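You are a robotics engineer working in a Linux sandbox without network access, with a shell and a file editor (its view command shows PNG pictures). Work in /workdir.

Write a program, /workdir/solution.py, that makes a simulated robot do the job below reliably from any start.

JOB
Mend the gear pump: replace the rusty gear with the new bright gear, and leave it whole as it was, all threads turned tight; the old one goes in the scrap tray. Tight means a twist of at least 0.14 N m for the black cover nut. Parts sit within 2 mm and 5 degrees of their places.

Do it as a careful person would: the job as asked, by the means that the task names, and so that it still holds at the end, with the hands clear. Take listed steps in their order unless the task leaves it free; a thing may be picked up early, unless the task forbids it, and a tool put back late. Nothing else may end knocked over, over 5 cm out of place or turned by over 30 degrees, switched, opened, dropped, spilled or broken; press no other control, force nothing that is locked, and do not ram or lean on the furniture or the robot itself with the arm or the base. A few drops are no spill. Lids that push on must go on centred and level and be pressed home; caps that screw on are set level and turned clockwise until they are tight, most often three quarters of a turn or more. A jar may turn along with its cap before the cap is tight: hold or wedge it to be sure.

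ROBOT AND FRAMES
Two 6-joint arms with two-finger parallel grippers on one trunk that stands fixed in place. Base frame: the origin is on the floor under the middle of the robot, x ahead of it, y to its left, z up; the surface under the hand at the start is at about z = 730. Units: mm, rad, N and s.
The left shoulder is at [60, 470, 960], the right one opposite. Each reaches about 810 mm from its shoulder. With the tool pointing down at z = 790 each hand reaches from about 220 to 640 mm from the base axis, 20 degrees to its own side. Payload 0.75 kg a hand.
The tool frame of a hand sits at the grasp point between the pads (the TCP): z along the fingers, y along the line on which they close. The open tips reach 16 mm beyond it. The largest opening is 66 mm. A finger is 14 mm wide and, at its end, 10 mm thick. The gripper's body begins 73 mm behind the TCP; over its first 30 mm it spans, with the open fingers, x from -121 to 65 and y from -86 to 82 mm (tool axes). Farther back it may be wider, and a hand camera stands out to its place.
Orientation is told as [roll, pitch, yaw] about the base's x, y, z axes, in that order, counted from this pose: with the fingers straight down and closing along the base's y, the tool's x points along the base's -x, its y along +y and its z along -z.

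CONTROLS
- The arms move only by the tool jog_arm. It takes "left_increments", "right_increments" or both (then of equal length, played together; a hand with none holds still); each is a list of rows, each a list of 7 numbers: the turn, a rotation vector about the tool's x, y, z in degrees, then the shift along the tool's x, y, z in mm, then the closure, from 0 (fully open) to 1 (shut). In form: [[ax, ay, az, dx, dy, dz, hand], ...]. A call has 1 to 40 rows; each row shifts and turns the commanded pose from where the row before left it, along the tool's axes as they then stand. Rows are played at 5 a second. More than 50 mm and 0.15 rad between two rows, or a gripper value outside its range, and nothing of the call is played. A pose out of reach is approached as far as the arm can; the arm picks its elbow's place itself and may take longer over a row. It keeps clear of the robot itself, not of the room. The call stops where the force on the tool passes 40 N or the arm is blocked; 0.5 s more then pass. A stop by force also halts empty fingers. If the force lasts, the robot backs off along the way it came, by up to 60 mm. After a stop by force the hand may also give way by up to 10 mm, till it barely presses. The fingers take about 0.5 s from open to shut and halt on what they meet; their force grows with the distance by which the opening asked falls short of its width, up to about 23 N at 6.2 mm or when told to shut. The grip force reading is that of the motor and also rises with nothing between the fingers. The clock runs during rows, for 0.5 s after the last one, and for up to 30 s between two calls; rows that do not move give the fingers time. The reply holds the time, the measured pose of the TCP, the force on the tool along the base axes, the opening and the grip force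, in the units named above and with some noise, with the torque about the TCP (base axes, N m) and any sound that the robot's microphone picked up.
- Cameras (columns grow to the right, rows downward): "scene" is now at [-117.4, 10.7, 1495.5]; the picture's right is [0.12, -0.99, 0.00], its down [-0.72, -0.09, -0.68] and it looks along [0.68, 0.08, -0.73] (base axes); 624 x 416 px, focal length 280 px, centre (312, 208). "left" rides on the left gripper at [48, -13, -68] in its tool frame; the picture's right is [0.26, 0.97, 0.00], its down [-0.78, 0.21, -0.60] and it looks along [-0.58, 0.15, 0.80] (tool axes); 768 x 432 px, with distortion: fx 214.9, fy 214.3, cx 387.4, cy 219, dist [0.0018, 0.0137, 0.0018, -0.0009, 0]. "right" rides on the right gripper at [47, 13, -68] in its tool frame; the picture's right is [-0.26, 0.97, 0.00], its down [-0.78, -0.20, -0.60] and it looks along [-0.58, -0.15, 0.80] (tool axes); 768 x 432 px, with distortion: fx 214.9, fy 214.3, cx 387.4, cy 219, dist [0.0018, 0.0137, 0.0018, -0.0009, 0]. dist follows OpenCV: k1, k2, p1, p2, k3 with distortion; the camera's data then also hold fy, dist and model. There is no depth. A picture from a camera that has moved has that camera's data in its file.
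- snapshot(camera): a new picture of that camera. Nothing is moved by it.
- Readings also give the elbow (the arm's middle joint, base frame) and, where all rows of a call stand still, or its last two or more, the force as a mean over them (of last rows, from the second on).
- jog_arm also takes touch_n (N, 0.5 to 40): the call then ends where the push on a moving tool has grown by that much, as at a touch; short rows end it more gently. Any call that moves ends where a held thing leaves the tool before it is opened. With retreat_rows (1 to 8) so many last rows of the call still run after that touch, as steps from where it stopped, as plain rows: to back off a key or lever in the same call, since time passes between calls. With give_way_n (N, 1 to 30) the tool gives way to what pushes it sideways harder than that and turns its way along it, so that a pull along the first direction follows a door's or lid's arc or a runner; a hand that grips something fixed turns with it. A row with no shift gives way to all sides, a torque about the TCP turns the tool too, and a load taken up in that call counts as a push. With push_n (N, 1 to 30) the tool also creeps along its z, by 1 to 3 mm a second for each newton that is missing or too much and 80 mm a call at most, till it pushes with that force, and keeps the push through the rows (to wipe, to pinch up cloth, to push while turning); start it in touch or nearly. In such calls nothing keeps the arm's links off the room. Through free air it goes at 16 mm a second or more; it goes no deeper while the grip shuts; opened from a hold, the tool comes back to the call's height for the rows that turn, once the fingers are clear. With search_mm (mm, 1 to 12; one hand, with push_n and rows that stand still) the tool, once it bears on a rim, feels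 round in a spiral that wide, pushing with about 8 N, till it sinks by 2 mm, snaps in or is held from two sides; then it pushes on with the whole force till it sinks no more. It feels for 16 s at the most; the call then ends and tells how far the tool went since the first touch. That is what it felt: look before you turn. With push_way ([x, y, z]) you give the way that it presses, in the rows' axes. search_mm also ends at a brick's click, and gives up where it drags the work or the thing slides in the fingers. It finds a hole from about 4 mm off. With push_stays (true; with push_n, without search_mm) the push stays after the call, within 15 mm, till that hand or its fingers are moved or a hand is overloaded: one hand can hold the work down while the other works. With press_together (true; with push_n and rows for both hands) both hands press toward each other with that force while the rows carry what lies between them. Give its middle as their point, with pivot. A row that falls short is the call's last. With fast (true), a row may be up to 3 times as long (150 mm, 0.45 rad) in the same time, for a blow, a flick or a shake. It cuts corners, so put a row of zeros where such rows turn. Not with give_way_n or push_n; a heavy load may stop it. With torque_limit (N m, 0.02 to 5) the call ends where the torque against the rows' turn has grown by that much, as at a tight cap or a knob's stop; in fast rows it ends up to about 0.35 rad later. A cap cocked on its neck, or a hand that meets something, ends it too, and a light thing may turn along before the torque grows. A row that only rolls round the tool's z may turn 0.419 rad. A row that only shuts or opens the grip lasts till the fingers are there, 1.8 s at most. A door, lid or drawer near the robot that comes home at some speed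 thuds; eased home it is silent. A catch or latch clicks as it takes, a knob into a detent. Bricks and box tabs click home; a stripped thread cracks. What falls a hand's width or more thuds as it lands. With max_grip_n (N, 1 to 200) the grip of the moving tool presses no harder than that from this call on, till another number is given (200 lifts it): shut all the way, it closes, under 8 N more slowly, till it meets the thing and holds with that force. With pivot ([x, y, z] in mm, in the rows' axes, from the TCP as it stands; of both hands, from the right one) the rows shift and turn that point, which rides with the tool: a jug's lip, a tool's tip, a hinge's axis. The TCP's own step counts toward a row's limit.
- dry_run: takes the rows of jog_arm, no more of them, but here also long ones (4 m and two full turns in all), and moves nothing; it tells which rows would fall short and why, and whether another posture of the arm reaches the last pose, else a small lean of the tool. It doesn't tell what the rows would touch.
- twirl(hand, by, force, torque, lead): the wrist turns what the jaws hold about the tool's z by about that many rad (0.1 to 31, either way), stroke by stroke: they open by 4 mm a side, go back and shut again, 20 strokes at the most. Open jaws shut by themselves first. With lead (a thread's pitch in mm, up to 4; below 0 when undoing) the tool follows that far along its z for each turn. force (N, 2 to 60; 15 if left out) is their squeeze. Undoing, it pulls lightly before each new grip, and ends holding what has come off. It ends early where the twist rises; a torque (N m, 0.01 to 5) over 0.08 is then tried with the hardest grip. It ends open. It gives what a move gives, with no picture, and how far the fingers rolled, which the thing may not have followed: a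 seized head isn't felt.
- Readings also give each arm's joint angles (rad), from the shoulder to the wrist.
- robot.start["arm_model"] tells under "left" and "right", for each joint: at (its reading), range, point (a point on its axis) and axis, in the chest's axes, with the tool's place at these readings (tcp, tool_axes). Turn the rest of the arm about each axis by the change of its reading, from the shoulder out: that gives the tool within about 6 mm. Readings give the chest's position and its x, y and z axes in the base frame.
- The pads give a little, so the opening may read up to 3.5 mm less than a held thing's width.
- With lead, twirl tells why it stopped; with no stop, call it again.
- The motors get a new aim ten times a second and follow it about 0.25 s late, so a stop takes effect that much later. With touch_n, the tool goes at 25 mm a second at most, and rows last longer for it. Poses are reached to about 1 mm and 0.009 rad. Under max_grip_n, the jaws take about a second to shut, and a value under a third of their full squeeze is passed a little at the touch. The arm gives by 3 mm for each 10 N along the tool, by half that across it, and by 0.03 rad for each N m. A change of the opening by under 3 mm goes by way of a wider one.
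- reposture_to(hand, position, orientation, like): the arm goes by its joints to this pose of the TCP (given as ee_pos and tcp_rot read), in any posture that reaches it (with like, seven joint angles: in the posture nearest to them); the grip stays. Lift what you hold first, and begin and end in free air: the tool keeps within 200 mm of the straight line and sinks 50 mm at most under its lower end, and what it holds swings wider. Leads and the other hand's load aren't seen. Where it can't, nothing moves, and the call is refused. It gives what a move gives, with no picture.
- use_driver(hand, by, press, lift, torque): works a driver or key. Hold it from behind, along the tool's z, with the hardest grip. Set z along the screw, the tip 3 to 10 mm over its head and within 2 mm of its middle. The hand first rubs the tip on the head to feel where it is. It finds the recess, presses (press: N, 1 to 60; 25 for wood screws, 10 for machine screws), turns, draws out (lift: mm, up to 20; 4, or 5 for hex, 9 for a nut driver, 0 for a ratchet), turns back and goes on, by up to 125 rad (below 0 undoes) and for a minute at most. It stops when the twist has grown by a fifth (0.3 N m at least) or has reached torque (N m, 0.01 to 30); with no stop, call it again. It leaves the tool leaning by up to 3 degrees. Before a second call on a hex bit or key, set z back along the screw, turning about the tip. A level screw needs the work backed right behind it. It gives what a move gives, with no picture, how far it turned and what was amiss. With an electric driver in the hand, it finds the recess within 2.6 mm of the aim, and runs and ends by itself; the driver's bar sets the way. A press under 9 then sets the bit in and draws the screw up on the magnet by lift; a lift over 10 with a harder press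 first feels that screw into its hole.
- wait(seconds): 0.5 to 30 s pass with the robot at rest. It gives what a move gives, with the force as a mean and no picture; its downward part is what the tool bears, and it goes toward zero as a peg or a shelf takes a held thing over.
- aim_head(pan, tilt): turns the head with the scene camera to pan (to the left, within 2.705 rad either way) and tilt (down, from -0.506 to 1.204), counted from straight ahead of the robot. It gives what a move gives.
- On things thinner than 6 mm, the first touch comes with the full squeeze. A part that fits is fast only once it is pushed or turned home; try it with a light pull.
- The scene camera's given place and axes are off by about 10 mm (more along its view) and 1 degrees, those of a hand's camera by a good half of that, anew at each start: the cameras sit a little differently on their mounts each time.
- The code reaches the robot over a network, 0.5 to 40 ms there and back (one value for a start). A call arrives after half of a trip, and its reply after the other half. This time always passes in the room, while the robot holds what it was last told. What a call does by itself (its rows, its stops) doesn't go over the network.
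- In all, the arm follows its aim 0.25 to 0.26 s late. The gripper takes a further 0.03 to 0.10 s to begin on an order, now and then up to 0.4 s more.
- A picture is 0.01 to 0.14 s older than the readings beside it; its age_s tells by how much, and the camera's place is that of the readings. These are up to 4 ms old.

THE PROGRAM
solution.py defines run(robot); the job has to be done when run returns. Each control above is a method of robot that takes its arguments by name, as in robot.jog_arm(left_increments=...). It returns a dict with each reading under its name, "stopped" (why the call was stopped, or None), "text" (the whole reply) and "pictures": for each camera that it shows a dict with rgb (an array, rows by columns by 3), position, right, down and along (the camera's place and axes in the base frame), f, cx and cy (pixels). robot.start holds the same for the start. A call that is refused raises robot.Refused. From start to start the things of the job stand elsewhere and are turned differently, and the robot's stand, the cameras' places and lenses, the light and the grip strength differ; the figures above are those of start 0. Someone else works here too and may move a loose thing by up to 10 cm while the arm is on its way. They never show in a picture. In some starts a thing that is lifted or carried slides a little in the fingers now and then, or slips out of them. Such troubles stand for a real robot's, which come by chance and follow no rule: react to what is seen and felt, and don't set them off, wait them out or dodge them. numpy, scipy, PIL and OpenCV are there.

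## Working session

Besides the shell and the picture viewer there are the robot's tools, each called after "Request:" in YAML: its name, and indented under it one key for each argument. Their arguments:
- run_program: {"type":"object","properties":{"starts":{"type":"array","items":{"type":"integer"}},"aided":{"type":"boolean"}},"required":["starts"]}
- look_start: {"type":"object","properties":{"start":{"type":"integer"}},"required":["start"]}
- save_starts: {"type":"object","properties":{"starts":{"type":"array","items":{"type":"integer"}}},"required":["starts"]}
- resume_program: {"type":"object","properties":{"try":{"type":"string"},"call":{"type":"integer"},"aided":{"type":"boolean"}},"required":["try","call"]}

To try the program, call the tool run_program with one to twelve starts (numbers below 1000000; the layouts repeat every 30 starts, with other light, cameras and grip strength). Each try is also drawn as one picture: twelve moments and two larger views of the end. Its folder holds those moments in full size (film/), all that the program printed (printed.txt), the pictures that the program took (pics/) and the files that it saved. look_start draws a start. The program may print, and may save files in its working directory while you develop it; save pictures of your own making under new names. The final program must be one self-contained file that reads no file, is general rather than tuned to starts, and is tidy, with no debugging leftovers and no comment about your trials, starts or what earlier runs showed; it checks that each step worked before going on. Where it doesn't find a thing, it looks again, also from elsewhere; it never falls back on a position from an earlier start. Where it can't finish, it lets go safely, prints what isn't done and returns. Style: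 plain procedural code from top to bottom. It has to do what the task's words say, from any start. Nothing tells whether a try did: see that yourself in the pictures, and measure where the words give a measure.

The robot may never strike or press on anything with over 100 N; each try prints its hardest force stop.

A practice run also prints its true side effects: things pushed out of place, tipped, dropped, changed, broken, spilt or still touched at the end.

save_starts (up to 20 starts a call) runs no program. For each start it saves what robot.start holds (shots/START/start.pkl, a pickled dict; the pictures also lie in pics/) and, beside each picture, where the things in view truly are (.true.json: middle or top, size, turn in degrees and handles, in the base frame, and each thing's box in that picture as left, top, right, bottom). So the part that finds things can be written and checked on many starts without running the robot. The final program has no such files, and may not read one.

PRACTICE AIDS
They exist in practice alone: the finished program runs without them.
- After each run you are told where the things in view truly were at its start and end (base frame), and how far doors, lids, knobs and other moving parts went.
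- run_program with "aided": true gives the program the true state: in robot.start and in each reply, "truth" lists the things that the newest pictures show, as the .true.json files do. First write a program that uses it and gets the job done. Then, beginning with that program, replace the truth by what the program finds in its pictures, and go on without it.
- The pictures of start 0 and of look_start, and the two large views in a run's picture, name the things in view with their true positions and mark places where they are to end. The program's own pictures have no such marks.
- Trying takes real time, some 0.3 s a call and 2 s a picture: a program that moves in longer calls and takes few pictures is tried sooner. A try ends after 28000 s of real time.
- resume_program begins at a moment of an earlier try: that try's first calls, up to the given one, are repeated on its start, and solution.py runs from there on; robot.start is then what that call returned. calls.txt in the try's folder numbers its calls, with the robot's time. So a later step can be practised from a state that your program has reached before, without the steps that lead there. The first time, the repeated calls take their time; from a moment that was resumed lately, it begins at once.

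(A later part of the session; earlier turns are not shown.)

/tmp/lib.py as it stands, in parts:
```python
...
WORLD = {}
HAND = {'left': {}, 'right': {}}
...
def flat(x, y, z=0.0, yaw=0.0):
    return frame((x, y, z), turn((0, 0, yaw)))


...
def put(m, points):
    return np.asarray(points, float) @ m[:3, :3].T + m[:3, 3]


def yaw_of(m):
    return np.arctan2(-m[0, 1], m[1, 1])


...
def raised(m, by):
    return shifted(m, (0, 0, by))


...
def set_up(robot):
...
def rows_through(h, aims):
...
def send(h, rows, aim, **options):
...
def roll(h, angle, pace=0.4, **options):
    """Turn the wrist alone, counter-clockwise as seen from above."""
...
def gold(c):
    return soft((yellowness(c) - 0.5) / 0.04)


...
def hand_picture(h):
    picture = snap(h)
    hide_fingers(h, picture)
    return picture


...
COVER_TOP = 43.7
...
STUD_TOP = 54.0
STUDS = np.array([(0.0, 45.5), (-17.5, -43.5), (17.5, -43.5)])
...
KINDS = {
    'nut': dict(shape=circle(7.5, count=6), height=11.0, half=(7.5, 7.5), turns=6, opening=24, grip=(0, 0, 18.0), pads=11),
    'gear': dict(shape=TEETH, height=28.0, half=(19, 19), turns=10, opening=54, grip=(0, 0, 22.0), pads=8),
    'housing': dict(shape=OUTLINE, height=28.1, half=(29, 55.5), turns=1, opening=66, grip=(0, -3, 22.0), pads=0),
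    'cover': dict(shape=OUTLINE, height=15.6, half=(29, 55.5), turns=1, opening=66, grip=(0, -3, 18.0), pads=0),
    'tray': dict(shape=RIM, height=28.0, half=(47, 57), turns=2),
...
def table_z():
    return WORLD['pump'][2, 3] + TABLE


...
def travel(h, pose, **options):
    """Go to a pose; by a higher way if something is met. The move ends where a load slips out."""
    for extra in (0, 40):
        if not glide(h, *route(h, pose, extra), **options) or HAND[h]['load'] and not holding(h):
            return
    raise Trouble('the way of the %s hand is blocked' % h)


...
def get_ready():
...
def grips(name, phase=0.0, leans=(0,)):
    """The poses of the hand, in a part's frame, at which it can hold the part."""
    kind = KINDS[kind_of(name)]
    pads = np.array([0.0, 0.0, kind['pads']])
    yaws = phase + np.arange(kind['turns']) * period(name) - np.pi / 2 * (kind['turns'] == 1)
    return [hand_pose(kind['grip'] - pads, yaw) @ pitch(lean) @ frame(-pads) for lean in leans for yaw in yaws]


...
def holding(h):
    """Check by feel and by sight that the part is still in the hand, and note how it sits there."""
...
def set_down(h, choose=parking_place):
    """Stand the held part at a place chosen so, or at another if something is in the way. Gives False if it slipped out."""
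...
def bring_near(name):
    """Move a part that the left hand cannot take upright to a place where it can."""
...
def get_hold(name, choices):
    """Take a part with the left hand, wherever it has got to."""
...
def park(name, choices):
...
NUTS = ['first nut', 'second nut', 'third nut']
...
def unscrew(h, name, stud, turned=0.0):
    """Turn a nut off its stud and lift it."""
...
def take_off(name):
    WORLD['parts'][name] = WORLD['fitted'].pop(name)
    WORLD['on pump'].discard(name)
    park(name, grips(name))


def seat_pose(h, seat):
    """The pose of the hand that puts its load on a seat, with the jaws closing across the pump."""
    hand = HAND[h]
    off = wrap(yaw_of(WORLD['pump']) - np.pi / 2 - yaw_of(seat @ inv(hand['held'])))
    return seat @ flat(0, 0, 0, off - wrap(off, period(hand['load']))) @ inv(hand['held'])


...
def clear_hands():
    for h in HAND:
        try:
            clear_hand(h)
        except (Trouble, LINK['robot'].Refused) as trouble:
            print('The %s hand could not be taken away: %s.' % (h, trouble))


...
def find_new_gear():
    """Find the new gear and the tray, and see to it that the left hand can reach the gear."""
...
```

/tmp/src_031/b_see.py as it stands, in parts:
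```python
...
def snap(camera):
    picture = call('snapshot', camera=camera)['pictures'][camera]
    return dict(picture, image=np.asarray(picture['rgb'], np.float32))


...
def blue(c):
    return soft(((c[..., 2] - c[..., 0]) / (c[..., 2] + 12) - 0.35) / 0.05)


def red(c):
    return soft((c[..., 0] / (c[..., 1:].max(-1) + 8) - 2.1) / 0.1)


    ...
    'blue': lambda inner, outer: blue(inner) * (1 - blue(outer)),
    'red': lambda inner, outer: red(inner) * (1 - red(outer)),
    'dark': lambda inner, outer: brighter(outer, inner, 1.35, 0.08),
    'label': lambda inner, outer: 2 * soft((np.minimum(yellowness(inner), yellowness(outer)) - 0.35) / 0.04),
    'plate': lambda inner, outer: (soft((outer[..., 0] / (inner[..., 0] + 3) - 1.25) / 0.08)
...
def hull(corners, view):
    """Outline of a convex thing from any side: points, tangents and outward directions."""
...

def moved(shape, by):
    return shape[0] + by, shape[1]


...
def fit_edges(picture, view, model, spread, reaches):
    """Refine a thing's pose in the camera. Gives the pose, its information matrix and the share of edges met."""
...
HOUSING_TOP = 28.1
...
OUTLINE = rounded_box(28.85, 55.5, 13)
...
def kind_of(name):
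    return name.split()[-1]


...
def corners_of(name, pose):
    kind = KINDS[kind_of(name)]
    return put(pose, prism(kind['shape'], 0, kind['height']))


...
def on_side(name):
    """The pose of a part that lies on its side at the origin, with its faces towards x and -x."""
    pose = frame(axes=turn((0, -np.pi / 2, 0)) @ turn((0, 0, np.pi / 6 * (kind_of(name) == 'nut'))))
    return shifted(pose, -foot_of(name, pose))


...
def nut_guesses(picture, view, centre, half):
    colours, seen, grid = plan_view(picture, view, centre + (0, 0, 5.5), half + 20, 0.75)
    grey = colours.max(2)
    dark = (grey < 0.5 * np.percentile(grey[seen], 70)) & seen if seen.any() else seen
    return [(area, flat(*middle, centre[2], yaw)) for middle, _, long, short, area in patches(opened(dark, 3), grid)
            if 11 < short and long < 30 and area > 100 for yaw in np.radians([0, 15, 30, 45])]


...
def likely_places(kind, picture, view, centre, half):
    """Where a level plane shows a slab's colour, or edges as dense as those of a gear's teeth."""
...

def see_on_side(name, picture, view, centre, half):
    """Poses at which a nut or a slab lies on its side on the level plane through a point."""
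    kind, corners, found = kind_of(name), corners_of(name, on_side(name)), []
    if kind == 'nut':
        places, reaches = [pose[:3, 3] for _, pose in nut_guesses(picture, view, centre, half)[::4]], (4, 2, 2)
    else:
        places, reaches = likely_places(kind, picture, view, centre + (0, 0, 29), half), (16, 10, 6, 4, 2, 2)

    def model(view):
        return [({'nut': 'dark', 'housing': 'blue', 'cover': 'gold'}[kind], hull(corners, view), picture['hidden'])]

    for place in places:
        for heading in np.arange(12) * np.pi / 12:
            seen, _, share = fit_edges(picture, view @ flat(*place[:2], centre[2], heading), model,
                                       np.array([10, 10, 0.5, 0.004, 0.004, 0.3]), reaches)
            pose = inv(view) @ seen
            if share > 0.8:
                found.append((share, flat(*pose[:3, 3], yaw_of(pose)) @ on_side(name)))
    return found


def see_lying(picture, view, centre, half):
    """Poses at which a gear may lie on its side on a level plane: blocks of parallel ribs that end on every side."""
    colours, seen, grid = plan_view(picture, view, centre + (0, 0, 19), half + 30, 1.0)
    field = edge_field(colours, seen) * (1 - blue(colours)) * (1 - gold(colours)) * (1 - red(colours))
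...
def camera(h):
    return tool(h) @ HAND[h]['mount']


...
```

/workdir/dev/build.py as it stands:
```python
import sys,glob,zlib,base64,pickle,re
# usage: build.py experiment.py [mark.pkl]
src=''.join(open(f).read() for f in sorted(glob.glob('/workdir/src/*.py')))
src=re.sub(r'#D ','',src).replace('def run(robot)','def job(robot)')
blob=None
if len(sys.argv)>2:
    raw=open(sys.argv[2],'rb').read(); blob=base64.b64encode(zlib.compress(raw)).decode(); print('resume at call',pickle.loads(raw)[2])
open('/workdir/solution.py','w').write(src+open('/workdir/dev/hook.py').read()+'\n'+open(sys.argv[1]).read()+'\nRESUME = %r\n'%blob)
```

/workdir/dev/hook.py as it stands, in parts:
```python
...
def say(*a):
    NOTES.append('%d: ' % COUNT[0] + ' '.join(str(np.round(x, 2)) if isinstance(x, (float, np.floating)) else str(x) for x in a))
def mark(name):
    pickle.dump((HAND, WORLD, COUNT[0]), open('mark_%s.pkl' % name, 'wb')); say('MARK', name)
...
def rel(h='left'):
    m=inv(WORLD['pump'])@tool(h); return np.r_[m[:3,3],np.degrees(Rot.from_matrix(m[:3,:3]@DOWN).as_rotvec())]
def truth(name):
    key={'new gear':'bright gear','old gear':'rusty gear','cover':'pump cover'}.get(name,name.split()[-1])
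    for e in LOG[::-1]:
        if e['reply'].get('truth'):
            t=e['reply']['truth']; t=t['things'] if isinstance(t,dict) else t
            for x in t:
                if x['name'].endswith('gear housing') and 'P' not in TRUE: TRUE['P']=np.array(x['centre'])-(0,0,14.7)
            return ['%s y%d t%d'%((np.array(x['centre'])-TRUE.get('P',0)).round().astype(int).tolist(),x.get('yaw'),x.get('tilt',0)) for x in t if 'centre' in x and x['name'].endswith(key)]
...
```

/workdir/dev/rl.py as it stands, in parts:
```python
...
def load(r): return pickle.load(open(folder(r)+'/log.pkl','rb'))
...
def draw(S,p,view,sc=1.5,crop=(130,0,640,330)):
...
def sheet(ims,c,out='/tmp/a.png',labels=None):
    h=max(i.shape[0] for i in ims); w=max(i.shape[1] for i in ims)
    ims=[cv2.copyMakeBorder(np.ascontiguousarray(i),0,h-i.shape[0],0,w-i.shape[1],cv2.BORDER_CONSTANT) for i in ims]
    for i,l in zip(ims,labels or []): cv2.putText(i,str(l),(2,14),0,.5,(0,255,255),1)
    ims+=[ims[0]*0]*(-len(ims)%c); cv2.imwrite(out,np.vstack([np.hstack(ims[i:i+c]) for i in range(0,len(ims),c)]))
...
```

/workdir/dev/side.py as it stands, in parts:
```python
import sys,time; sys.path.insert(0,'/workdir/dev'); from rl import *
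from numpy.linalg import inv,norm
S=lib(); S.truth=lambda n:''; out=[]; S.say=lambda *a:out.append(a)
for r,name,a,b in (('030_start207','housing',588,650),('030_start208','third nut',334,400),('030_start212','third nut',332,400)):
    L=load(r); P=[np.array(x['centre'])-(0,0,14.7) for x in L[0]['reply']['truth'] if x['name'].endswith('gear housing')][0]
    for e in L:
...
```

View /tmp/a.png

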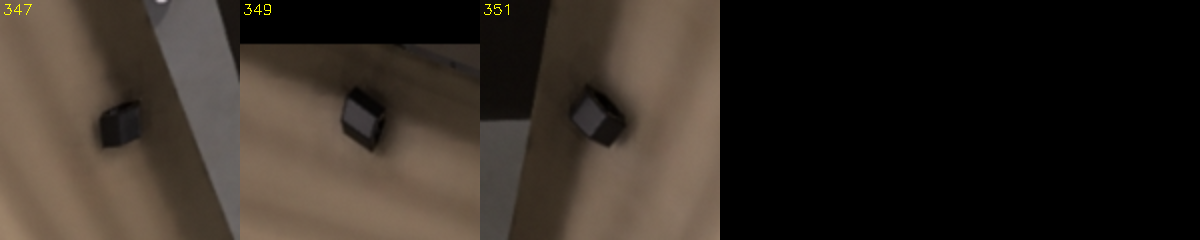

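```bash
cd /workdir; for r in 019 020 021 022 023 024 025 026 032; do for d in runs/${r}_*; do n=$(grep -c LOST $d/notes.txt 2>/dev/null); echo "$(basename $d) $(tail -2 $d/printed.txt 2>/dev/null| tr '\n' ' ' | cut -c1-60) | $(grep LOST $d/notes.txt 2>/dev/null | sed -E 's/ +/ /g' | cut -c1-140 | tr '\n' ';')"; done; done
```

```text
019_start0  calls 81 cpu 21  | 68: LOST new gear ['bright [413, -125, 749] y-93 t90'];
019_start1 calls 388 cpu 38  | 
019_start16 calls 385 cpu 37  | 
019_start2 calls 390 cpu 34  | 64: LOST new gear ['bright [448, -80, 764] y-101 t0'];194: LOST new gear ['bright [321, 266, 744] y19 t0'];
019_start25  calls 75 cpu 16  | 71: LOST new gear ['bright [473, -20, 764] y-96 t0']; say('LOST', hand['load'], truth(hand['load'].split()[-1]));
019_start3  calls 48 cpu 15  | 
019_start4 calls 368 cpu 36  | 214: LOST new gear ['bright [360, 242, 744] y91 t0'];
019_start9 calls 395 cpu 36  | 
020_start1 calls 141 cpu 5  | 
020_start2 calls 146 cpu 5  | 
021_start1  calls 636 cpu 43  | 
021_start2  calls 355 cpu 31  | 
021_start4  calls 1242 cpu 67  | 518: LOST housing [-86.08 120.42 89.74 0.05 1.31 -20.47] ['[-112, 154, -33] y-11 t0'];545: LOST housing [-92.46 131.13 88.86 0.61 1.25 -24.1 ] ['[-112, 178, -33] y7 t0'];
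021_start9  calls 972 cpu 59  | 
022_start12 The third nut is tight: 0.24 N m at the wrist. calls 853 cpu | 
022_start16  calls 769 cpu 70  | 366: LOST cover [ 0.68 -1.08 86.92 0.25 0.13 -90.13] ['[0, -1, 37] y-90 t0'];
022_start19 The third nut is tight: 0.32 N m at the wrist. calls 902 cpu | 
022_start2 The third nut is tight: 0.21 N m at the wrist. calls 1007 cp | 487: LOST old gear [-136.99 -105.85 38.7 0.35 -1.5 51.26] ['[-168, -39, -33] y20 t0'];
022_start25  calls 515 cpu 49  | 97: LOST new gear [-198.53 -176.63 -2.46 5.98 -5.58 98.92] ['[-189, -190, -33] y-89 t0'];
022_start3  calls 446 cpu 40  | 
023_start1  calls 587 cpu 58  | 440: LOST old gear [-33.02 -19.81 95.05 -0.55 0.31 -72.62] ['[-33, -22, 89] y-53 t0'];477: LOST new gear [-28.53 6.85 94.98 -0.23 -0.11 -76.83] ['[0, 15, 15] y-91 t0', '[-29, 8, 89] y-94 t0'];
023_start10 calls 576 cpu 54  | 452: LOST old gear [-44.64 -42.81 95.66 -0.67 -0.82 -62.77] ['[-44, -43, 87] y-45 t1'];491: LOST new gear [-22.5 -4.78 92.48 -0.35 0.7 -79.38] ['[0, 15, 15] y-90 t0', '[-23, -7, 84] y-97 t1'];530: LOST housing [-39.59 55.42 90.93 -0.03 0.38 -59.31] ['[-40, 54, 84] y-59 t0'];564: LOST cover [-36.08 92.52 91.36 0.24 0.65 -43.77] ['[-39, 94, 80] y-43 t0'];
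023_start13 calls 577 cpu 53  | 457: LOST old gear [-27.1 -19.17 91.19 0.24 -0.26 -76.13] ['[-27, -20, 86] y-58 t0'];494: LOST new gear [-36.27 5.65 93.32 0.39 0.9 -74.1 ] ['[0, 15, 15] y-90 t0', '[-37, 3, 86] y-128 t1'];531: LOST housing [-12.01 12.41 91.29 -0.57 1.06 -82.48] ['[-13, 15, 79] y-83 t1'];565: LOST cover [-32.47 80.27 84.37 -0.62 0.81 -49.76] ['[-36, 82, 75] y-50 t1'];
023_start21  calls 588 cpu 55  | 455: LOST old gear [-23.01 -57.78 94.49 -0.34 -0.06 -61.88] ['[-23, -59, 87] y-42 t0'];493: LOST new gear [-26.97 -19.99 93.51 -0.68 0.73 -74.95] ['[0, 15, 15] y-90 t0', '[-28, -21, 86] y-129 t1'];
023_start5  calls 630 cpu 56  | 474: LOST old gear [-22.11 -28.85 95.72 -0.11 -0.25 -73.63] ['[-22, -30, 88] y-56 t0'];511: LOST new gear [-54.23 -30.54 94.83 -0.14 0.03 -63.06] ['[0, 15, 15] y-89 t0', '[-52, -34, 89] y-81 t0'];
023_start7  calls 625 cpu 56  | 479: LOST old gear [-28.56 -43.55 93.22 -0.37 -0.63 -66.99] ['[-29, -43, 86] y-49 t0'];516: LOST new gear [-20.69 -2.88 90.25 0.42 0.83 -79.64] ['[0, 16, 15] y-90 t0', '[-21, -3, 82] y-98 t1'];
024_start12 The third nut is tight: 0.27 N m at the wrist. calls 901 cpu | 
024_start16 The third nut is tight: 0.26 N m at the wrist. calls 925 cpu | 
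024_start2 The third nut is tight: 0.28 N m at the wrist. calls 936 cpu | 471: LOST old gear [-149.81 -44.03 43.33 1.46 0.08 -29.28] ['[-163, -62, -33] y46 t0'];
024_start25 The third nut is tight: 0.26 N m at the wrist. calls 1017 cp | 
024_start3 The third nut is tight: 0.28 N m at the wrist. calls 899 cpu | 
024_start9 The third nut is tight: 0.27 N m at the wrist. calls 916 cpu | 
025_start100 The pump is mended. calls 887 cpu 217  | 
025_start103 The pump is mended. calls 885 cpu 212  | 
025_start109  | 
025_start111 Not done: tighten the first nut, tighten the second nut, tig | 
026_start104 The pump is mended. calls 886 cpu 161  | 
026_start105 The pump is mended. calls 871 cpu 155  | 
026_start107 The pump is mended. calls 875 cpu 226  | 
026_start109 The pump is mended. calls 925 cpu 119  | 
026_start110 The pump is mended. calls 956 cpu 186  | 
026_start111 The pump is mended. calls 968 cpu 193  | 626: LOST cover [-100.16 214.23 88.53 0.75 0.73 -12.09] ['[-116, 252, -40] y-1 t0'];
032_start214 The pump is mended. calls 1014 cpu 255  | 654: LOST cover [-67.68 148.58 88.83 0.12 2.5 -34.66] ['[-100, 216, -18] y-35 t90'];
032_start215 The pump is mended. calls 961 cpu 141  | 510: LOST new gear [-117.45 -72.35 96.62 -0.14 -0.12 -22.91] ['[0, 16, 15] y-90 t0', '[-149, -100, -33] y-91 t0'];
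032_start216 The pump is mended. calls 894 cpu 163  | 
032_start217 The pump is mended. calls 960 cpu 180  | 73: LOST new gear [-144.57 -30.3 2.71 15.41 -6.75 135.29] ['[-147, -27, -33] y-44 t0'];
```

```bash
cd /workdir; cat > /tmp/ed1.py <<'E'
import sys; sys.path.insert(0,'/workdir/dev'); from ed import *
sub('b_see','''def moved(shape, by):''','''def wall(shape, height, eye):
    """Outline of the part of a prism's wall that faces the eye: points, tangents and outward directions."""
    points, normals = shape
    near = ((eye[:2] - points) * normals).sum(1) > 0
    tangents = np.c_[-normals[:, 1], normals[:, 0], np.zeros(len(points))]
    lines = [(np.r_[points[k], z], tangents[k], (0, 0, z - height / 2)) for k in np.flatnonzero(near) for z in (0, height)]
    lines += [(np.r_[points[k], z], (0, 0, 1), np.r_[normals[k], 0])
              for k in np.flatnonzero(near != np.roll(near, 1)) for z in np.arange(2, height - 1, 2.0)]
    return [np.array(part, float) for part in zip(*lines)]


def moved(shape, by):''')
sub('b_see','''    'red': lambda inner, outer: red(inner) * (1 - red(outer)),
''','''    'red': lambda inner, outer: red(inner) * (1 - red(outer)),
    'housing': lambda inner, outer: blue(inner),
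''')
fun('b_see','see_on_side','''
def see_on_side(name, picture, view, centre, half):
    """Poses at which a nut or a slab lies on its side on the level plane through a point."""
    kind, side, found = kind_of(name), on_side(name), []
    if kind == 'nut':
        places, reaches = [pose[:3, 3] for _, pose in nut_guesses(picture, view, centre, half)[::4]], (4, 2, 2)
    else:
        places, reaches = likely_places(kind, picture, view, centre + (0, 0, 43), half), (16, 10, 6, 4, 2, 2)

    def model(view):
        if kind != 'housing':
            return [('dark' if kind == 'nut' else 'gold', hull(corners_of(name, side), view), picture['hidden'])]
        points, *ways = wall(OUTLINE, HOUSING_TOP, inv(view @ side)[:3, 3])    # its faces mirror what is round them
        return [('housing', [put(side, points)] + [way @ side[:3, :3].T for way in ways], picture['hidden'])]

    for place in places:
        for heading in np.arange(12) * np.pi / 12:
            seen, _, share = fit_edges(picture, view @ flat(*place[:2], centre[2], heading), model,
                                       np.array([10, 10, 0.5, 0.004, 0.004, 0.3]), reaches)
            pose = inv(view) @ seen
            if share > 0.8:
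                found.append((share, flat(*pose[:3, 3], yaw_of(pose)) @ side))
    return found
''')
E
python /tmp/ed1.py; sed -i "s/if share > 0.8:\n                found/XX/" src/b_see.py
cat > /tmp/t1.py <<'E'
import sys,time; sys.path.insert(0,'/workdir/dev'); from rl import *
from numpy.linalg import inv,norm
S=lib(); S.truth=lambda n:''; S.say=lambda *a:None
fe=S.fit_edges; R=[]
def rec(p,v,m,s,r):
    o=fe(p,v,m,s,r); R.append((o[2],o[0],p['met'])); return o
S.fit_edges=rec
ims=[];lab=[]
for r,name,ns in (('030_start207','housing',(601,603,615,621,625)),('032_start214','cover',range(654,675))):
  L=load(r); P=[np.array(x['centre'])-(0,0,14.7) for x in L[0]['reply']['truth'] if x['name'].endswith('gear housing')][0]
  for e in L:
    if e['n'] in ns and e['name']=='snapshot':
        p=pic(S,e); h=e['args']['camera']; view=inv(S.camera(h))
        T=[x for x in e['reply']['truth'] if x['name'].endswith(name) and x.get('tilt')==90]
        if not T: continue
        T=T[0]; c=S.put(S.WORLD['pump'],np.array(T['centre'])-P); R.clear()
        f=S.see_on_side(name,p,view,np.r_[c[:2],S.table_z()],130)
        print(e['n'],T['yaw'],c,len(f))
        best=max(R,key=lambda x:x[0]) if R else None
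        if best:
            p['met']=best[2]; print('  ',best[0],(inv(view)@best[1])[:3,3],np.degrees(S.yaw_of(inv(view)@best[1])))
        ims.append(draw(S,p,best[1] if best else view,0.8,(60,0,708,380))); lab.append(e['n'])
sheet(ims,3,labels=lab)
E
python /tmp/t1.py
```

```text
601 -112.0 [228.58 102.17 758.41] 2
   0.956989247311828 [227.59 103.09 729.9 ] 158.15622810597773
603 -112.0 [228.58 102.17 758.41] 2
   0.9591836734693877 [228.08 102.7  730.2 ] 158.19523606323025
615 -112.0 [228.58 102.17 758.41] 1
   0.8961038961038961 [226.46 104.05 729.68] -21.695997036965622
621 -112.0 [228.58 102.17 758.41] 2
   0.9380530973451328 [228.52 101.94 730.87] 158.28838658307123
625 -112.0 [228.58 102.17 758.41] 0
654 -35.0 [375.77 336.82 759.17] 1
   0.9534883720930233 [374.61 337.18 730.16] 55.15815103806382
658 -35.0 [375.77 336.82 759.17] 2
   0.9076923076923077 [375.07 337.41 729.94] 54.65346528761138
660 -35.0 [375.77 336.82 759.17] 2
   1.0 [375.59 336.23 729.3 ] 54.91833402536286
662 -35.0 [375.77 336.82 759.17] 0
   0.5147058823529411 [375.15 336.39 729.83] 54.86545416649777
664 -35.0 [375.77 336.82 759.17] 2
   1.0 [375.84 336.55 729.68] 54.87589801215791
666 -35.0 [375.77 336.82 759.17] 2
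   1.0 [375.57 336.86 729.72] 54.8853274606872
668 -35.0 [375.77 336.82 759.17] 0
   0.5588235294117647 [375.6  336.06 729.86] 55.06173190931042
```

View /tmp/a.png

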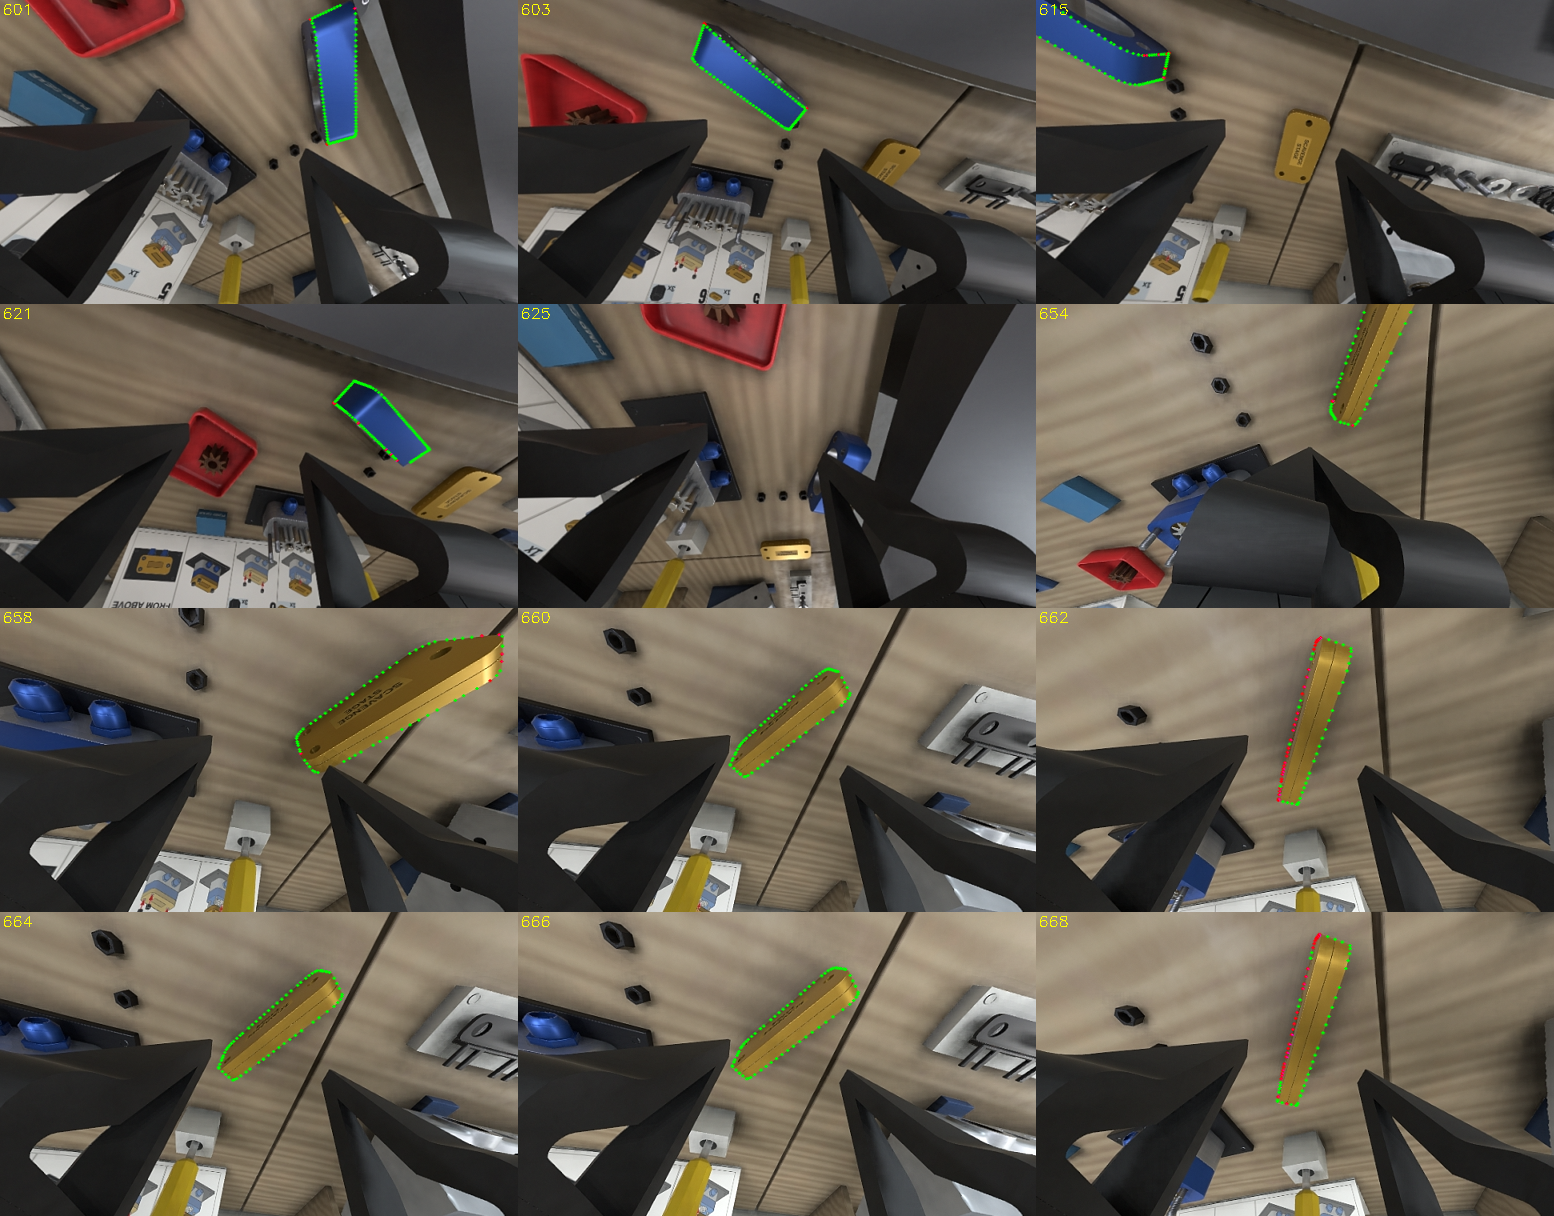

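```bash
cd /workdir; cat > /tmp/ed1.py <<'E'
import sys; sys.path.insert(0,'/workdir/dev'); from ed import *
sub('b_see','''    'housing': lambda inner, outer: blue(inner),
''','''    'wall': lambda inner, outer: blue(inner) + gold(inner),
''')
fun('b_see','see_on_side','''
def see_on_side(name, picture, view, centre, half):
    """Poses at which a nut or a slab lies on its side on the level plane through a point."""
    kind, side, found = kind_of(name), on_side(name), []

    def outline(view):
        return [('dark' if kind == 'nut' else 'gold', hull(corners_of(name, side), view), picture['hidden'])]

    def rims(view):    # a face that is seen at a slant mirrors what is round it
        points, *ways = wall(OUTLINE, KINDS[kind]['height'], inv(view @ side)[:3, 3])
        return [('wall', [put(side, points)] + [way @ side[:3, :3].T for way in ways], picture['hidden'])]

    if kind == 'nut':
        places, reaches = [pose[:3, 3] for _, pose in nut_guesses(picture, view, centre, half)[::4]], (4, 2, 2)
    else:
        places, reaches = likely_places(kind, picture, view, centre + (0, 0, 43), half), (16, 10, 6, 4, 2, 2)
    for place in places:
        for model in {'nut': [outline], 'housing': [rims], 'cover': [outline, rims]}[kind]:
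            for heading in np.arange(12) * np.pi / 12:
                seen, _, share = fit_edges(picture, view @ flat(*place[:2], centre[2], heading), model,
                                           np.array([10, 10, 0.5, 0.004, 0.004, 0.3]), reaches)
                pose = inv(view) @ seen
                if share > 0.8:
                    found.append((share, flat(*pose[:3, 3], yaw_of(pose)) @ side))
    return found
''')
E
python /tmp/ed1.py; python /tmp/t1.py | paste - - | cut -c1-150; awk -F: '$1>=650 && $1<=740' runs/032_start214/notes.txt | cut -c1-220
```

```text
601 -112.0 [228.58 102.17 758.41] 2	   0.956989247311828 [227.59 103.09 729.9 ] 158.15622810597773
603 -112.0 [228.58 102.17 758.41] 2	   0.9591836734693877 [228.08 102.7  730.2 ] 158.19523606323025
615 -112.0 [228.58 102.17 758.41] 1	   0.8961038961038961 [226.46 104.05 729.68] -21.695997036965622
621 -112.0 [228.58 102.17 758.41] 2	   0.9380530973451328 [228.52 101.94 730.87] 158.28838658307123
625 -112.0 [228.58 102.17 758.41] 0	654 -35.0 [375.77 336.82 759.17] 1
   0.9534883720930233 [374.61 337.18 730.16] 55.15815103806382	658 -35.0 [375.77 336.82 759.17] 3
   0.9076923076923077 [375.07 337.41 729.94] 54.65346528761138	660 -35.0 [375.77 336.82 759.17] 4
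   1.0 [375.59 336.23 729.3 ] 54.91833402536286	662 -35.0 [375.77 336.82 759.17] 0
   0.7738095238095238 [375.15 336.08 729.74] 54.83754983234708	664 -35.0 [375.77 336.82 759.17] 4
   1.0 [375.84 336.55 729.68] 54.87589801215791	666 -35.0 [375.77 336.82 759.17] 4
   1.0 [375.57 336.86 729.72] 54.8853274606872	668 -35.0 [375.77 336.82 759.17] 0
   0.7738095238095238 [375.55 335.72 729.38] 54.88223209047181	
650: load cover 0.94 [-0.39  0.83 -0.1 ] [ 2.01  0.14 17.29]
652: load cover 0.91 [ 0.25 -0.17 -0.02] [ 1.99  0.1  17.42]
654: LOST cover [-67.68 148.58  88.83   0.12   2.5  -34.66] ['[-100, 216, -18] y-35 t90']
658: sight cover [(0.8, array([-100.71,  216.59,  -18.7 ]), 55, 90), (0.79, array([-100.69,  216.55,  -18.66]), 55, 90)] ['[-100, 216, -18] y-35 t90']
660: sight cover [(0.9, array([-100.2 ,  215.42,  -19.31]), 55, 90), (0.9, array([-100.2 ,  215.43,  -19.28]), 55, 90)] ['[-100, 216, -18] y-35 t90']
662: sight cover [] ['[-100, 216, -18] y-35 t90']
664: sight cover [(0.9, array([-99.91, 215.73, -18.98]), 55, 90), (0.9, array([-99.92, 215.75, -18.95]), 55, 90)] ['[-100, 216, -18] y-35 t90']
666: sight cover [(0.9, array([-100.2 ,  216.04,  -18.91]), 55, 90), (0.9, array([-100.21,  216.05,  -18.89]), 55, 90)] ['[-100, 216, -18] y-35 t90']
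668: sight cover [] ['[-100, 216, -18] y-35 t90']
679: at grip cover [ 0.01  0.96 -0.69  0.22  0.01 -0.06] [-100.21  215.08   10.93   -0.21   -0.07  -35.08]
682: load cover 0.58 [-1.06 -1.03  0.31] [ 2.37  7.83 28.03]
684: load cover None None None
686: load cover 0.63 [-0.71  3.05 -1.01] [ 2.93  8.52 28.92]
695: load cover 0.64 [-0.01  0.22 -0.03] [ 2.85  8.54 29.01]
695: set down cover [ 0.36  0.51 -0.8 ] 54.52 [-101.46  261.33    5.35  -35.92   12.56  -37.46]
700: sight cover [(0.91, array([-117.97,  251.82,  -39.82]), 51, 0), (0.62, array([-117.54,  253.22,  -42.6 ]), -129, 0)] ['[-116, 252, -40] y-39 t0']
700: bores 1.21
702: sight cover [(0.98, array([-116.7 ,  251.18,  -38.55]), 51, 0), (0.73, array([-116.65,  251.2 ,  -38.54]), -129, 0)] ['[-116, 252, -40] y-39 t0']
702: bores 1.19
713: at grip cover [-1.7   0.11 -0.68  0.04  0.38 -0.07] [-112.67  249.19  -27.66    0.09   -0.38  -38.72]
716: load cover 0.96 [-0.29 -0.07  0.18] [ 4.72  0.08 18.98]
718: load cover 0.96 [ 0.08 -0.06 -0.01] [ 4.73  0.07 19.03]
720: load cover 0.92 [0.27 0.   0.  ] [ 4.81 -0.04 18.95]
738: lowered cover (0, 0, 0) [ 0.17  0.2  -0.13  0.06 -0.03  0.1 ] [ 2.2 -0.5 11. ]
739: load cover 0.82 [ 0.03  0.   -0.05] [ 4.76 -0.04 18.93]
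740:    height 0.07 ['[0, 1, 37] y-90 t0']
```

```bash
cd /workdir; python - <<'E'
import sys; sys.path.insert(0,'/workdir/dev'); from ed import *
sub('b_see','''                if share > 0.8:
                    found.append((share, flat(''','''                if share > (0.8 if kind == 'nut' else 0.74):
                    found.append((share, flat(''')
E
cat > dev/e21.py <<'E'
_play = play; _face = is_face_down
ARM = {}
def play(h, aims, width=None, rest=1, **options):
    if ARM.get('drop') and HAND[h]['load'] and len(aims) > 3:
        rows, marks = rows_through(h, list(aims)); i = int(ARM.pop('drop') * (len(rows) - 1))
        HAND[h]['closure'] = 0.0
        for r in rows[i:]: r[6] = 0.0
        rows, marks = rows[:i + 3], marks[:i + 3]
        for k in range(0, len(rows), 40): send(h, rows[k:k + 40], marks[k:k + 40][-1])
        HAND[h]['way'] = np.zeros(6)
        return 'dropped'
    return _play(h, aims, width, rest, **options)
def is_face_down(picture, view):
    real = _face(picture, view)
    return True if ARM.get('fake') else real
def drops(name, seat, rng, count):
    for k in range(count):
        get_hold(name, grips(name))
        top = raised(seat_pose('left', seat), STUD_TOP - seat[2, 3] + WORLD['pump'][2, 3] + 20)
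        ARM['drop'] = rng.uniform(0.2, 0.97)
        if rng.uniform() < 0.5:
            f = ARM.pop('drop'); travel('left', top); ARM['drop'] = 1.0 - f
            if holding('left'): set_down('left')
        else:
            travel('left', top)
        ARM.pop('drop', None)
        if HAND['left']['load']: set_down('left'); continue
        say('RESULT dropped', name, rel()[:3], truth(name)); mark('drop_%s%d' % (name, k)); n0 = COUNT[0]
        park(name, grips(name))
        say('RESULT recovered', name, COUNT[0] - n0, truth(name))
def main(robot):
    rng = np.random.default_rng(int(abs(robot.start['left_ee_pos'][0]) * 10))
    set_up(robot); get_ready(); find_new_gear(); pump = WORLD['pump']
    seats = {'housing': pump, 'cover': raised(pump, HOUSING_TOP)}
    WORLD['fitted'].update(seats, **{name: pump @ flat(*stud, COVER_TOP) for name, stud in zip(NUTS, STUDS)})
    for name, stud in zip(NUTS, STUDS):
        unscrew('left', name, stud); park(name, grips(name))
    take_off('cover'); mark('cover_off')
    try:
        ARM['fake'] = True; n0 = COUNT[0]
        for _ in range(3):
            bring_near('cover')
            if WORLD['parts']['cover'][2, 2] > 0: break
        ARM['fake'] = False
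        hand_picture('left'); say('RESULT flipped', COUNT[0] - n0, truth('cover')); mark('flipped'); n0 = COUNT[0]
        park('cover', grips('cover')); say('RESULT flipped back', COUNT[0] - n0, truth('cover'))
        drops('cover', seats['cover'], rng, 4)
    except Trouble as t:
        say('RESULT failed', t, truth('cover')); clear_hands()
    ARM.clear()
    try:
        take_off('housing')
        drops('housing', seats['housing'], rng, 4)
    except Trouble as t:
        say('RESULT failed', t, truth('housing'))
    clear_hands()
E
python dev/build.py dev/e21.py
```

```text
(no output)
```

Request:
run_program:
  starts: [218,219,220,221,222,223]
  aided: true

```text
start 218: the program ran to its end; ended at 2353 s after 1223 calls; force stops 0; side effects: none; picture: runs/033_start218/film.png
truly, at the start (base frame, mm): bright gear middle [441.0, -87.0, 764.0], turned -119.0 degrees; blue gear housing middle [425.0, 70.0, 792.0], turned -90.0 degrees; gold pump cover middle [425.0, 70.0, 814.0], turned -90.0 degrees; black cover nut middle [425.0, 116.0, 827.0], turned -90.0 degrees; black cover nut middle [407.0, 27.0, 827.0], turned -90.0 degrees; black cover nut middle [442.0, 27.0, 827.0], turned -90.0 degrees; scrap tray top [302.0, -140.0, 734.0], turned -57.0 degrees; yellow nut driver middle [495.0, 230.0, 804.0], turned -90.0 degrees; scrap tray middle [302.0, -140.0, 744.0], turned -57.0 degrees; gear carton middle [441.0, -87.0, 740.0], turned -119.0 degrees; forged piston middle [315.0, -341.0, 791.0], turned -90.0 degrees; gear pump leaflet middle [659.0, 35.0, 863.0], turned -95.0 degrees; black guide plate middle [293.0, 478.0, 764.0], turned -90.0 degrees; rocker stud middle [285.0, 538.0, 761.0], turned 90.0 degrees
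truly, at the end (base frame, mm): bright gear middle [425.0, 86.0, 792.0], turned -90.0 degrees; bright gear middle [282.0, -21.0, 744.0], turned -151.0 degrees; blue gear housing middle [343.0, 218.0, 744.0], turned 1.0 degrees; gold pump cover middle [233.0, 293.0, 737.0], turned -170.0 degrees; black cover nut middle [205.0, 198.0, 735.0], turned 83.0 degrees; rusty gear middle [425.0, 54.0, 792.0], turned -72.0 degrees; scrap tray top [302.0, -140.0, 734.0], turned -57.0 degrees; forged piston middle [315.0, -341.0, 791.0], turned -90.0 degrees; black guide plate middle [293.0, 478.0, 764.0], turned -90.0 degrees; red pin button middle [315.0, -447.0, 747.0], turned 90.0 degrees; steel wrist pin middle [315.0, -495.0, 769.0], turned 90.0 degrees; rocker stud middle [285.0, 538.0, 761.0], turned 90.0 degrees; rocker stud middle [285.0, 574.0, 761.0], turned 90.0 degrees; scrap tray middle [302.0, -140.0, 744.0], turned -57.0 degrees; silver spring retainer middle [285.0, 615.0, 758.0], turned 90.0 degrees; yellow nut driver middle [495.0, 230.0, 804.0], turned -90.0 degrees
calls 1223 cpu 802

start 219: the program ran to its end; ended at 1979 s after 1010 calls; force stops 0; side effects: none; picture: runs/033_start219/film.png
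truly, at the start (base frame, mm): bright gear middle [500.0, -129.0, 764.0], turned -77.0 degrees; blue gear housing middle [475.0, 70.0, 792.0], turned -90.0 degrees; gold pump cover middle [475.0, 70.0, 814.0], turned -90.0 degrees; black cover nut middle [475.0, 116.0, 827.0], turned -90.0 degrees; black cover nut middle [457.0, 27.0, 827.0], turned -90.0 degrees; black cover nut middle [492.0, 27.0, 827.0], turned -90.0 degrees; scrap tray top [312.0, -56.0, 734.0], turned -96.0 degrees; yellow nut driver middle [545.0, 230.0, 804.0], turned -90.0 degrees; scrap tray middle [312.0, -56.0, 744.0], turned -96.0 degrees; forged piston middle [365.0, -341.0, 791.0], turned -90.0 degrees; gear carton middle [500.0, -129.0, 740.0], turned -77.0 degrees; black guide plate middle [343.0, 478.0, 764.0], turned -90.0 degrees; rocker stud middle [335.0, 538.0, 761.0], turned 90.0 degrees; rocker stud middle [335.0, 574.0, 761.0], turned 90.0 degrees; red pin button middle [365.0, -447.0, 747.0], turned 90.0 degrees; silver spring retainer middle [335.0, 615.0, 758.0], turned 90.0 degrees
truly, at the end (base frame, mm): bright gear middle [475.0, 86.0, 792.0], turned -89.0 degrees; bright gear middle [277.0, 53.0, 744.0], turned 178.0 degrees; blue gear housing middle [363.0, 235.0, 744.0], turned 2.0 degrees; gold pump cover middle [358.0, 116.0, 737.0], turned -64.0 degrees; rusty gear middle [475.0, 54.0, 792.0], turned -72.0 degrees; scrap tray top [311.0, -57.0, 734.0], turned -95.0 degrees; forged piston middle [365.0, -341.0, 791.0], turned -90.0 degrees; black guide plate middle [343.0, 478.0, 764.0], turned -90.0 degrees; red pin button middle [365.0, -447.0, 747.0], turned 90.0 degrees; steel wrist pin middle [365.0, -495.0, 769.0], turned 90.0 degrees; rocker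 stud middle [335.0, 538.0, 761.0], turned 90.0 degrees; rocker stud middle [335.0, 574.0, 761.0], turned 90.0 degrees; silver spring retainer middle [335.0, 615.0, 758.0], turned 90.0 degrees; yellow nut driver middle [545.0, 230.0, 804.0], turned -90.0 degrees; scrap tray middle [311.0, -57.0, 744.0], turned -95.0 degrees; gear carton middle [500.0, -129.0, 740.0], turned -77.0 degrees
calls 1010 cpu 647

start 220: the program ran to its end; ended at 2102 s after 1235 calls; force stops 0; side effects: none; picture: runs/033_start220/film.png
truly, at the start (base frame, mm): bright gear middle [462.0, -58.0, 764.0], turned -83.0 degrees; blue gear housing middle [425.0, 70.0, 792.0], turned -90.0 degrees; gold pump cover middle [425.0, 70.0, 814.0], turned -90.0 degrees; black cover nut middle [425.0, 116.0, 827.0], turned -90.0 degrees; black cover nut middle [407.0, 27.0, 827.0], turned -90.0 degrees; scrap tray top [265.0, -79.0, 734.0], turned -98.0 degrees; scrap tray middle [265.0, -79.0, 744.0], turned -98.0 degrees; gear carton middle [462.0, -58.0, 740.0], turned -83.0 degrees; yellow nut driver middle [495.0, 230.0, 804.0], turned -90.0 degrees; forged piston middle [315.0, -341.0, 791.0], turned -90.0 degrees; gear pump leaflet middle [675.0, 50.0, 863.0], turned -87.0 degrees; black guide plate middle [293.0, 478.0, 764.0], turned -90.0 degrees; red pin button middle [315.0, -447.0, 747.0], turned 90.0 degrees
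truly, at the end (base frame, mm): bright gear middle [425.0, 86.0, 792.0], turned -90.0 degrees; bright gear middle [272.0, 38.0, 744.0], turned 177.0 degrees; blue gear housing middle [310.0, 227.0, 744.0], turned -1.0 degrees; gold pump cover middle [311.0, 319.0, 737.0], turned -1.0 degrees; black cover nut middle [299.0, 150.0, 735.0], turned 29.0 degrees; black cover nut middle [339.0, 146.0, 735.0], turned 31.0 degrees; black cover nut middle [268.0, 154.0, 735.0], turned 29.0 degrees; rusty gear middle [425.0, 54.0, 792.0], turned -72.0 degrees; scrap tray top [265.0, -79.0, 734.0], turned -98.0 degrees; forged piston middle [315.0, -341.0, 791.0], turned -90.0 degrees; black guide plate middle [293.0, 478.0, 764.0], turned -90.0 degrees; red pin button middle [315.0, -447.0, 747.0], turned 90.0 degrees; steel wrist pin middle [315.0, -495.0, 769.0], turned 90.0 degrees; rocker stud middle [285.0, 538.0, 761.0], turned 90.0 degrees; rocker stud middle [285.0, 574.0, 761.0], turned 90.0 degrees; yellow nut driver middle [495.0, 230.0, 804.0], turned -90.0 degrees
calls 1235 cpu 637

start 221: the program ran to its end; ended at 1641 s after 984 calls; force stops 2, the hardest at 43 N; side effects: none; picture: runs/033_start221/film.png
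truly, at the start (base frame, mm): bright gear middle [506.0, -58.0, 764.0], turned -72.0 degrees; blue gear housing middle [425.0, 70.0, 792.0], turned -90.0 degrees; gold pump cover middle [425.0, 70.0, 814.0], turned -90.0 degrees; black cover nut middle [425.0, 116.0, 827.0], turned -90.0 degrees; black cover nut middle [407.0, 27.0, 827.0], turned -90.0 degrees; black cover nut middle [442.0, 27.0, 827.0], turned -90.0 degrees; scrap tray top [277.0, -77.0, 734.0], turned -80.0 degrees; yellow nut driver middle [495.0, 230.0, 804.0], turned -90.0 degrees; scrap tray middle [277.0, -77.0, 744.0], turned -80.0 degrees; gear carton middle [506.0, -58.0, 740.0], turned -72.0 degrees; forged piston middle [315.0, -341.0, 791.0], turned -90.0 degrees; black guide plate middle [293.0, 478.0, 764.0], turned -90.0 degrees; rocker stud middle [285.0, 538.0, 761.0], turned 90.0 degrees; gear pump leaflet middle [693.0, 99.0, 863.0], turned -99.0 degrees; rocker stud middle [285.0, 574.0, 761.0], turned 90.0 degrees; red pin button middle [315.0, -447.0, 747.0], turned 90.0 degrees
truly, at the end (base frame, mm): bright gear middle [425.0, 86.0, 792.0], turned -90.0 degrees; bright gear middle [272.0, 34.0, 744.0], turned -129.0 degrees; blue gear housing middle [310.0, 229.0, 744.0], turned 0.0 degrees; gold pump cover middle [332.0, 102.0, 737.0], turned -97.0 degrees; black cover nut middle [284.0, 156.0, 735.0], turned 30.0 degrees; black cover nut middle [298.0, 156.0, 735.0], turned 58.0 degrees; black cover nut middle [268.0, 154.0, 735.0], turned 30.0 degrees; rusty gear middle [425.0, 54.0, 792.0], turned -68.0 degrees; scrap tray top [277.0, -77.0, 734.0], turned -80.0 degrees; forged piston middle [315.0, -341.0, 791.0], turned -90.0 degrees; black guide plate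 middle [293.0, 478.0, 764.0], turned -90.0 degrees; red pin button middle [315.0, -447.0, 747.0], turned 90.0 degrees; steel wrist pin middle [315.0, -495.0, 769.0], turned 90.0 degrees; rocker stud middle [285.0, 538.0, 761.0], turned 90.0 degrees; rocker stud middle [285.0, 574.0, 761.0], turned 90.0 degrees; yellow nut driver middle [495.0, 230.0, 804.0], turned -90.0 degrees
calls 984 cpu 391

start 222: the program ran to its end; ended at 1227 s after 650 calls; force stops 0; side effects: pump cover is still touched; picture: runs/033_start222/film.png
truly, at the start (base frame, mm): bright gear middle [504.0, -35.0, 764.0], turned -112.0 degrees; blue gear housing middle [475.0, 120.0, 792.0], turned -90.0 degrees; gold pump cover middle [475.0, 120.0, 814.0], turned -90.0 degrees; black cover nut middle [475.0, 166.0, 827.0], turned -90.0 degrees; scrap tray top [384.0, -86.0, 734.0], turned -89.0 degrees; scrap tray middle [384.0, -86.0, 744.0], turned -89.0 degrees; yellow nut driver middle [545.0, 280.0, 804.0], turned -90.0 degrees; forged piston middle [365.0, -291.0, 791.0], turned -90.0 degrees; gear carton middle [504.0, -35.0, 740.0], turned -112.0 degrees; black guide plate middle [343.0, 528.0, 764.0], turned -90.0 degrees; red pin button middle [365.0, -397.0, 747.0], turned 90.0 degrees; gear pump leaflet middle [722.0, -2.0, 863.0], turned -107.0 degrees; steel wrist pin middle [365.0, -445.0, 769.0], turned 90.0 degrees; rocker stud middle [335.0, 588.0, 761.0], turned 90.0 degrees
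truly, at the end (base frame, mm): bright gear middle [475.0, 136.0, 792.0], turned -91.0 degrees; bright gear middle [267.0, -58.0, 744.0], turned -30.0 degrees; blue gear housing middle [476.0, 121.0, 792.0], turned -90.0 degrees; gold pump cover middle [302.0, 373.0, 920.0], turned 43.0 degrees; black cover nut middle [348.0, 208.0, 735.0], turned 31.0 degrees; black cover nut middle [305.0, 207.0, 735.0], turned 42.0 degrees; black cover nut middle [330.0, 277.0, 735.0], turned 22.0 degrees; rusty gear middle [475.0, 104.0, 792.0], turned -72.0 degrees; scrap tray top [385.0, -88.0, 734.0], turned -89.0 degrees; forged piston middle [365.0, -291.0, 791.0], turned -90.0 degrees; steel wrist pin middle [365.0, -445.0, 769.0], turned 90.0 degrees; red pin button middle [365.0, -397.0, 747.0], turned 90.0 degrees; black guide plate middle [343.0, 528.0, 764.0], turned -90.0 degrees; rocker stud middle [335.0, 588.0, 761.0], turned 90.0 degrees; yellow nut driver middle [545.0, 280.0, 804.0], turned -90.0 degrees; rocker stud middle [335.0, 624.0, 761.0], turned 90.0 degrees
, line 218, in send
    stopped = call('jog_arm', **{h + '_increments': rows}, **options)['stopped']
              ~~~~^^^^^^^^^^^^^^^^^^^^^^^^^^^^^^^^^^^^^^^^^^^^^^^^^^^
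  File "solution.py", line 2026, in call
    reply = _call(name, **args); COUNT[0] += 1
  File "solution.py", line 107, in call
    reply = getattr(LINK['robot'], name)(**args)
    return self._answer()
           ~~~~~~~~~~~~^^
Refused: row 1 steps farther than a row can; nothing moved

calls 649 cpu 335

start 223: the program ran to its end; ended at 2919 s after 1305 calls; force stops 0; side effects: none; picture: runs/033_start223/film.png
truly, at the start (base frame, mm): bright gear middle [490.0, -140.0, 764.0], turned -122.0 degrees; blue gear housing middle [425.0, 70.0, 792.0], turned -90.0 degrees; gold pump cover middle [425.0, 70.0, 814.0], turned -90.0 degrees; black cover nut middle [425.0, 116.0, 827.0], turned -90.0 degrees; black cover nut middle [407.0, 27.0, 827.0], turned -90.0 degrees; scrap tray top [291.0, -27.0, 734.0], turned -98.0 degrees; scrap tray middle [291.0, -27.0, 744.0], turned -98.0 degrees; forged piston middle [315.0, -341.0, 791.0], turned -90.0 degrees; gear carton middle [490.0, -140.0, 740.0], turned -122.0 degrees; yellow nut driver middle [495.0, 230.0, 804.0], turned -90.0 degrees; gear pump leaflet middle [678.0, 61.0, 863.0], turned -88.0 degrees
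truly, at the end (base frame, mm): bright gear middle [425.0, 86.0, 792.0], turned -89.0 degrees; bright gear middle [255.0, 80.0, 744.0], turned -69.0 degrees; blue gear housing middle [310.0, 273.0, 744.0], turned 0.0 degrees; gold pump cover middle [260.0, 157.0, 737.0], turned -82.0 degrees; black cover nut middle [303.0, 188.0, 736.0], turned 10.0 degrees; black cover nut middle [222.0, 170.0, 735.0], turned 66.0 degrees; black cover nut middle [323.0, 140.0, 736.0], turned -153.0 degrees; rusty gear middle [425.0, 54.0, 792.0], turned -71.0 degrees; scrap tray top [291.0, -27.0, 734.0], turned -98.0 degrees; forged piston middle [315.0, -341.0, 791.0], turned -90.0 degrees; black guide plate middle [293.0, 478.0, 764.0], turned -90.0 degrees; red pin button middle [315.0, -447.0, 747.0], turned 90.0 degrees; steel wrist pin middle [315.0, -495.0, 769.0], turned 90.0 degrees; rocker stud middle [285.0, 538.0, 761.0], turned 90.0 degrees; rocker stud middle [285.0, 574.0, 761.0], turned 90.0 degrees; yellow nut driver middle [495.0, 230.0, 804.0], turned -90.0 degrees
calls 1305 cpu 1348
```

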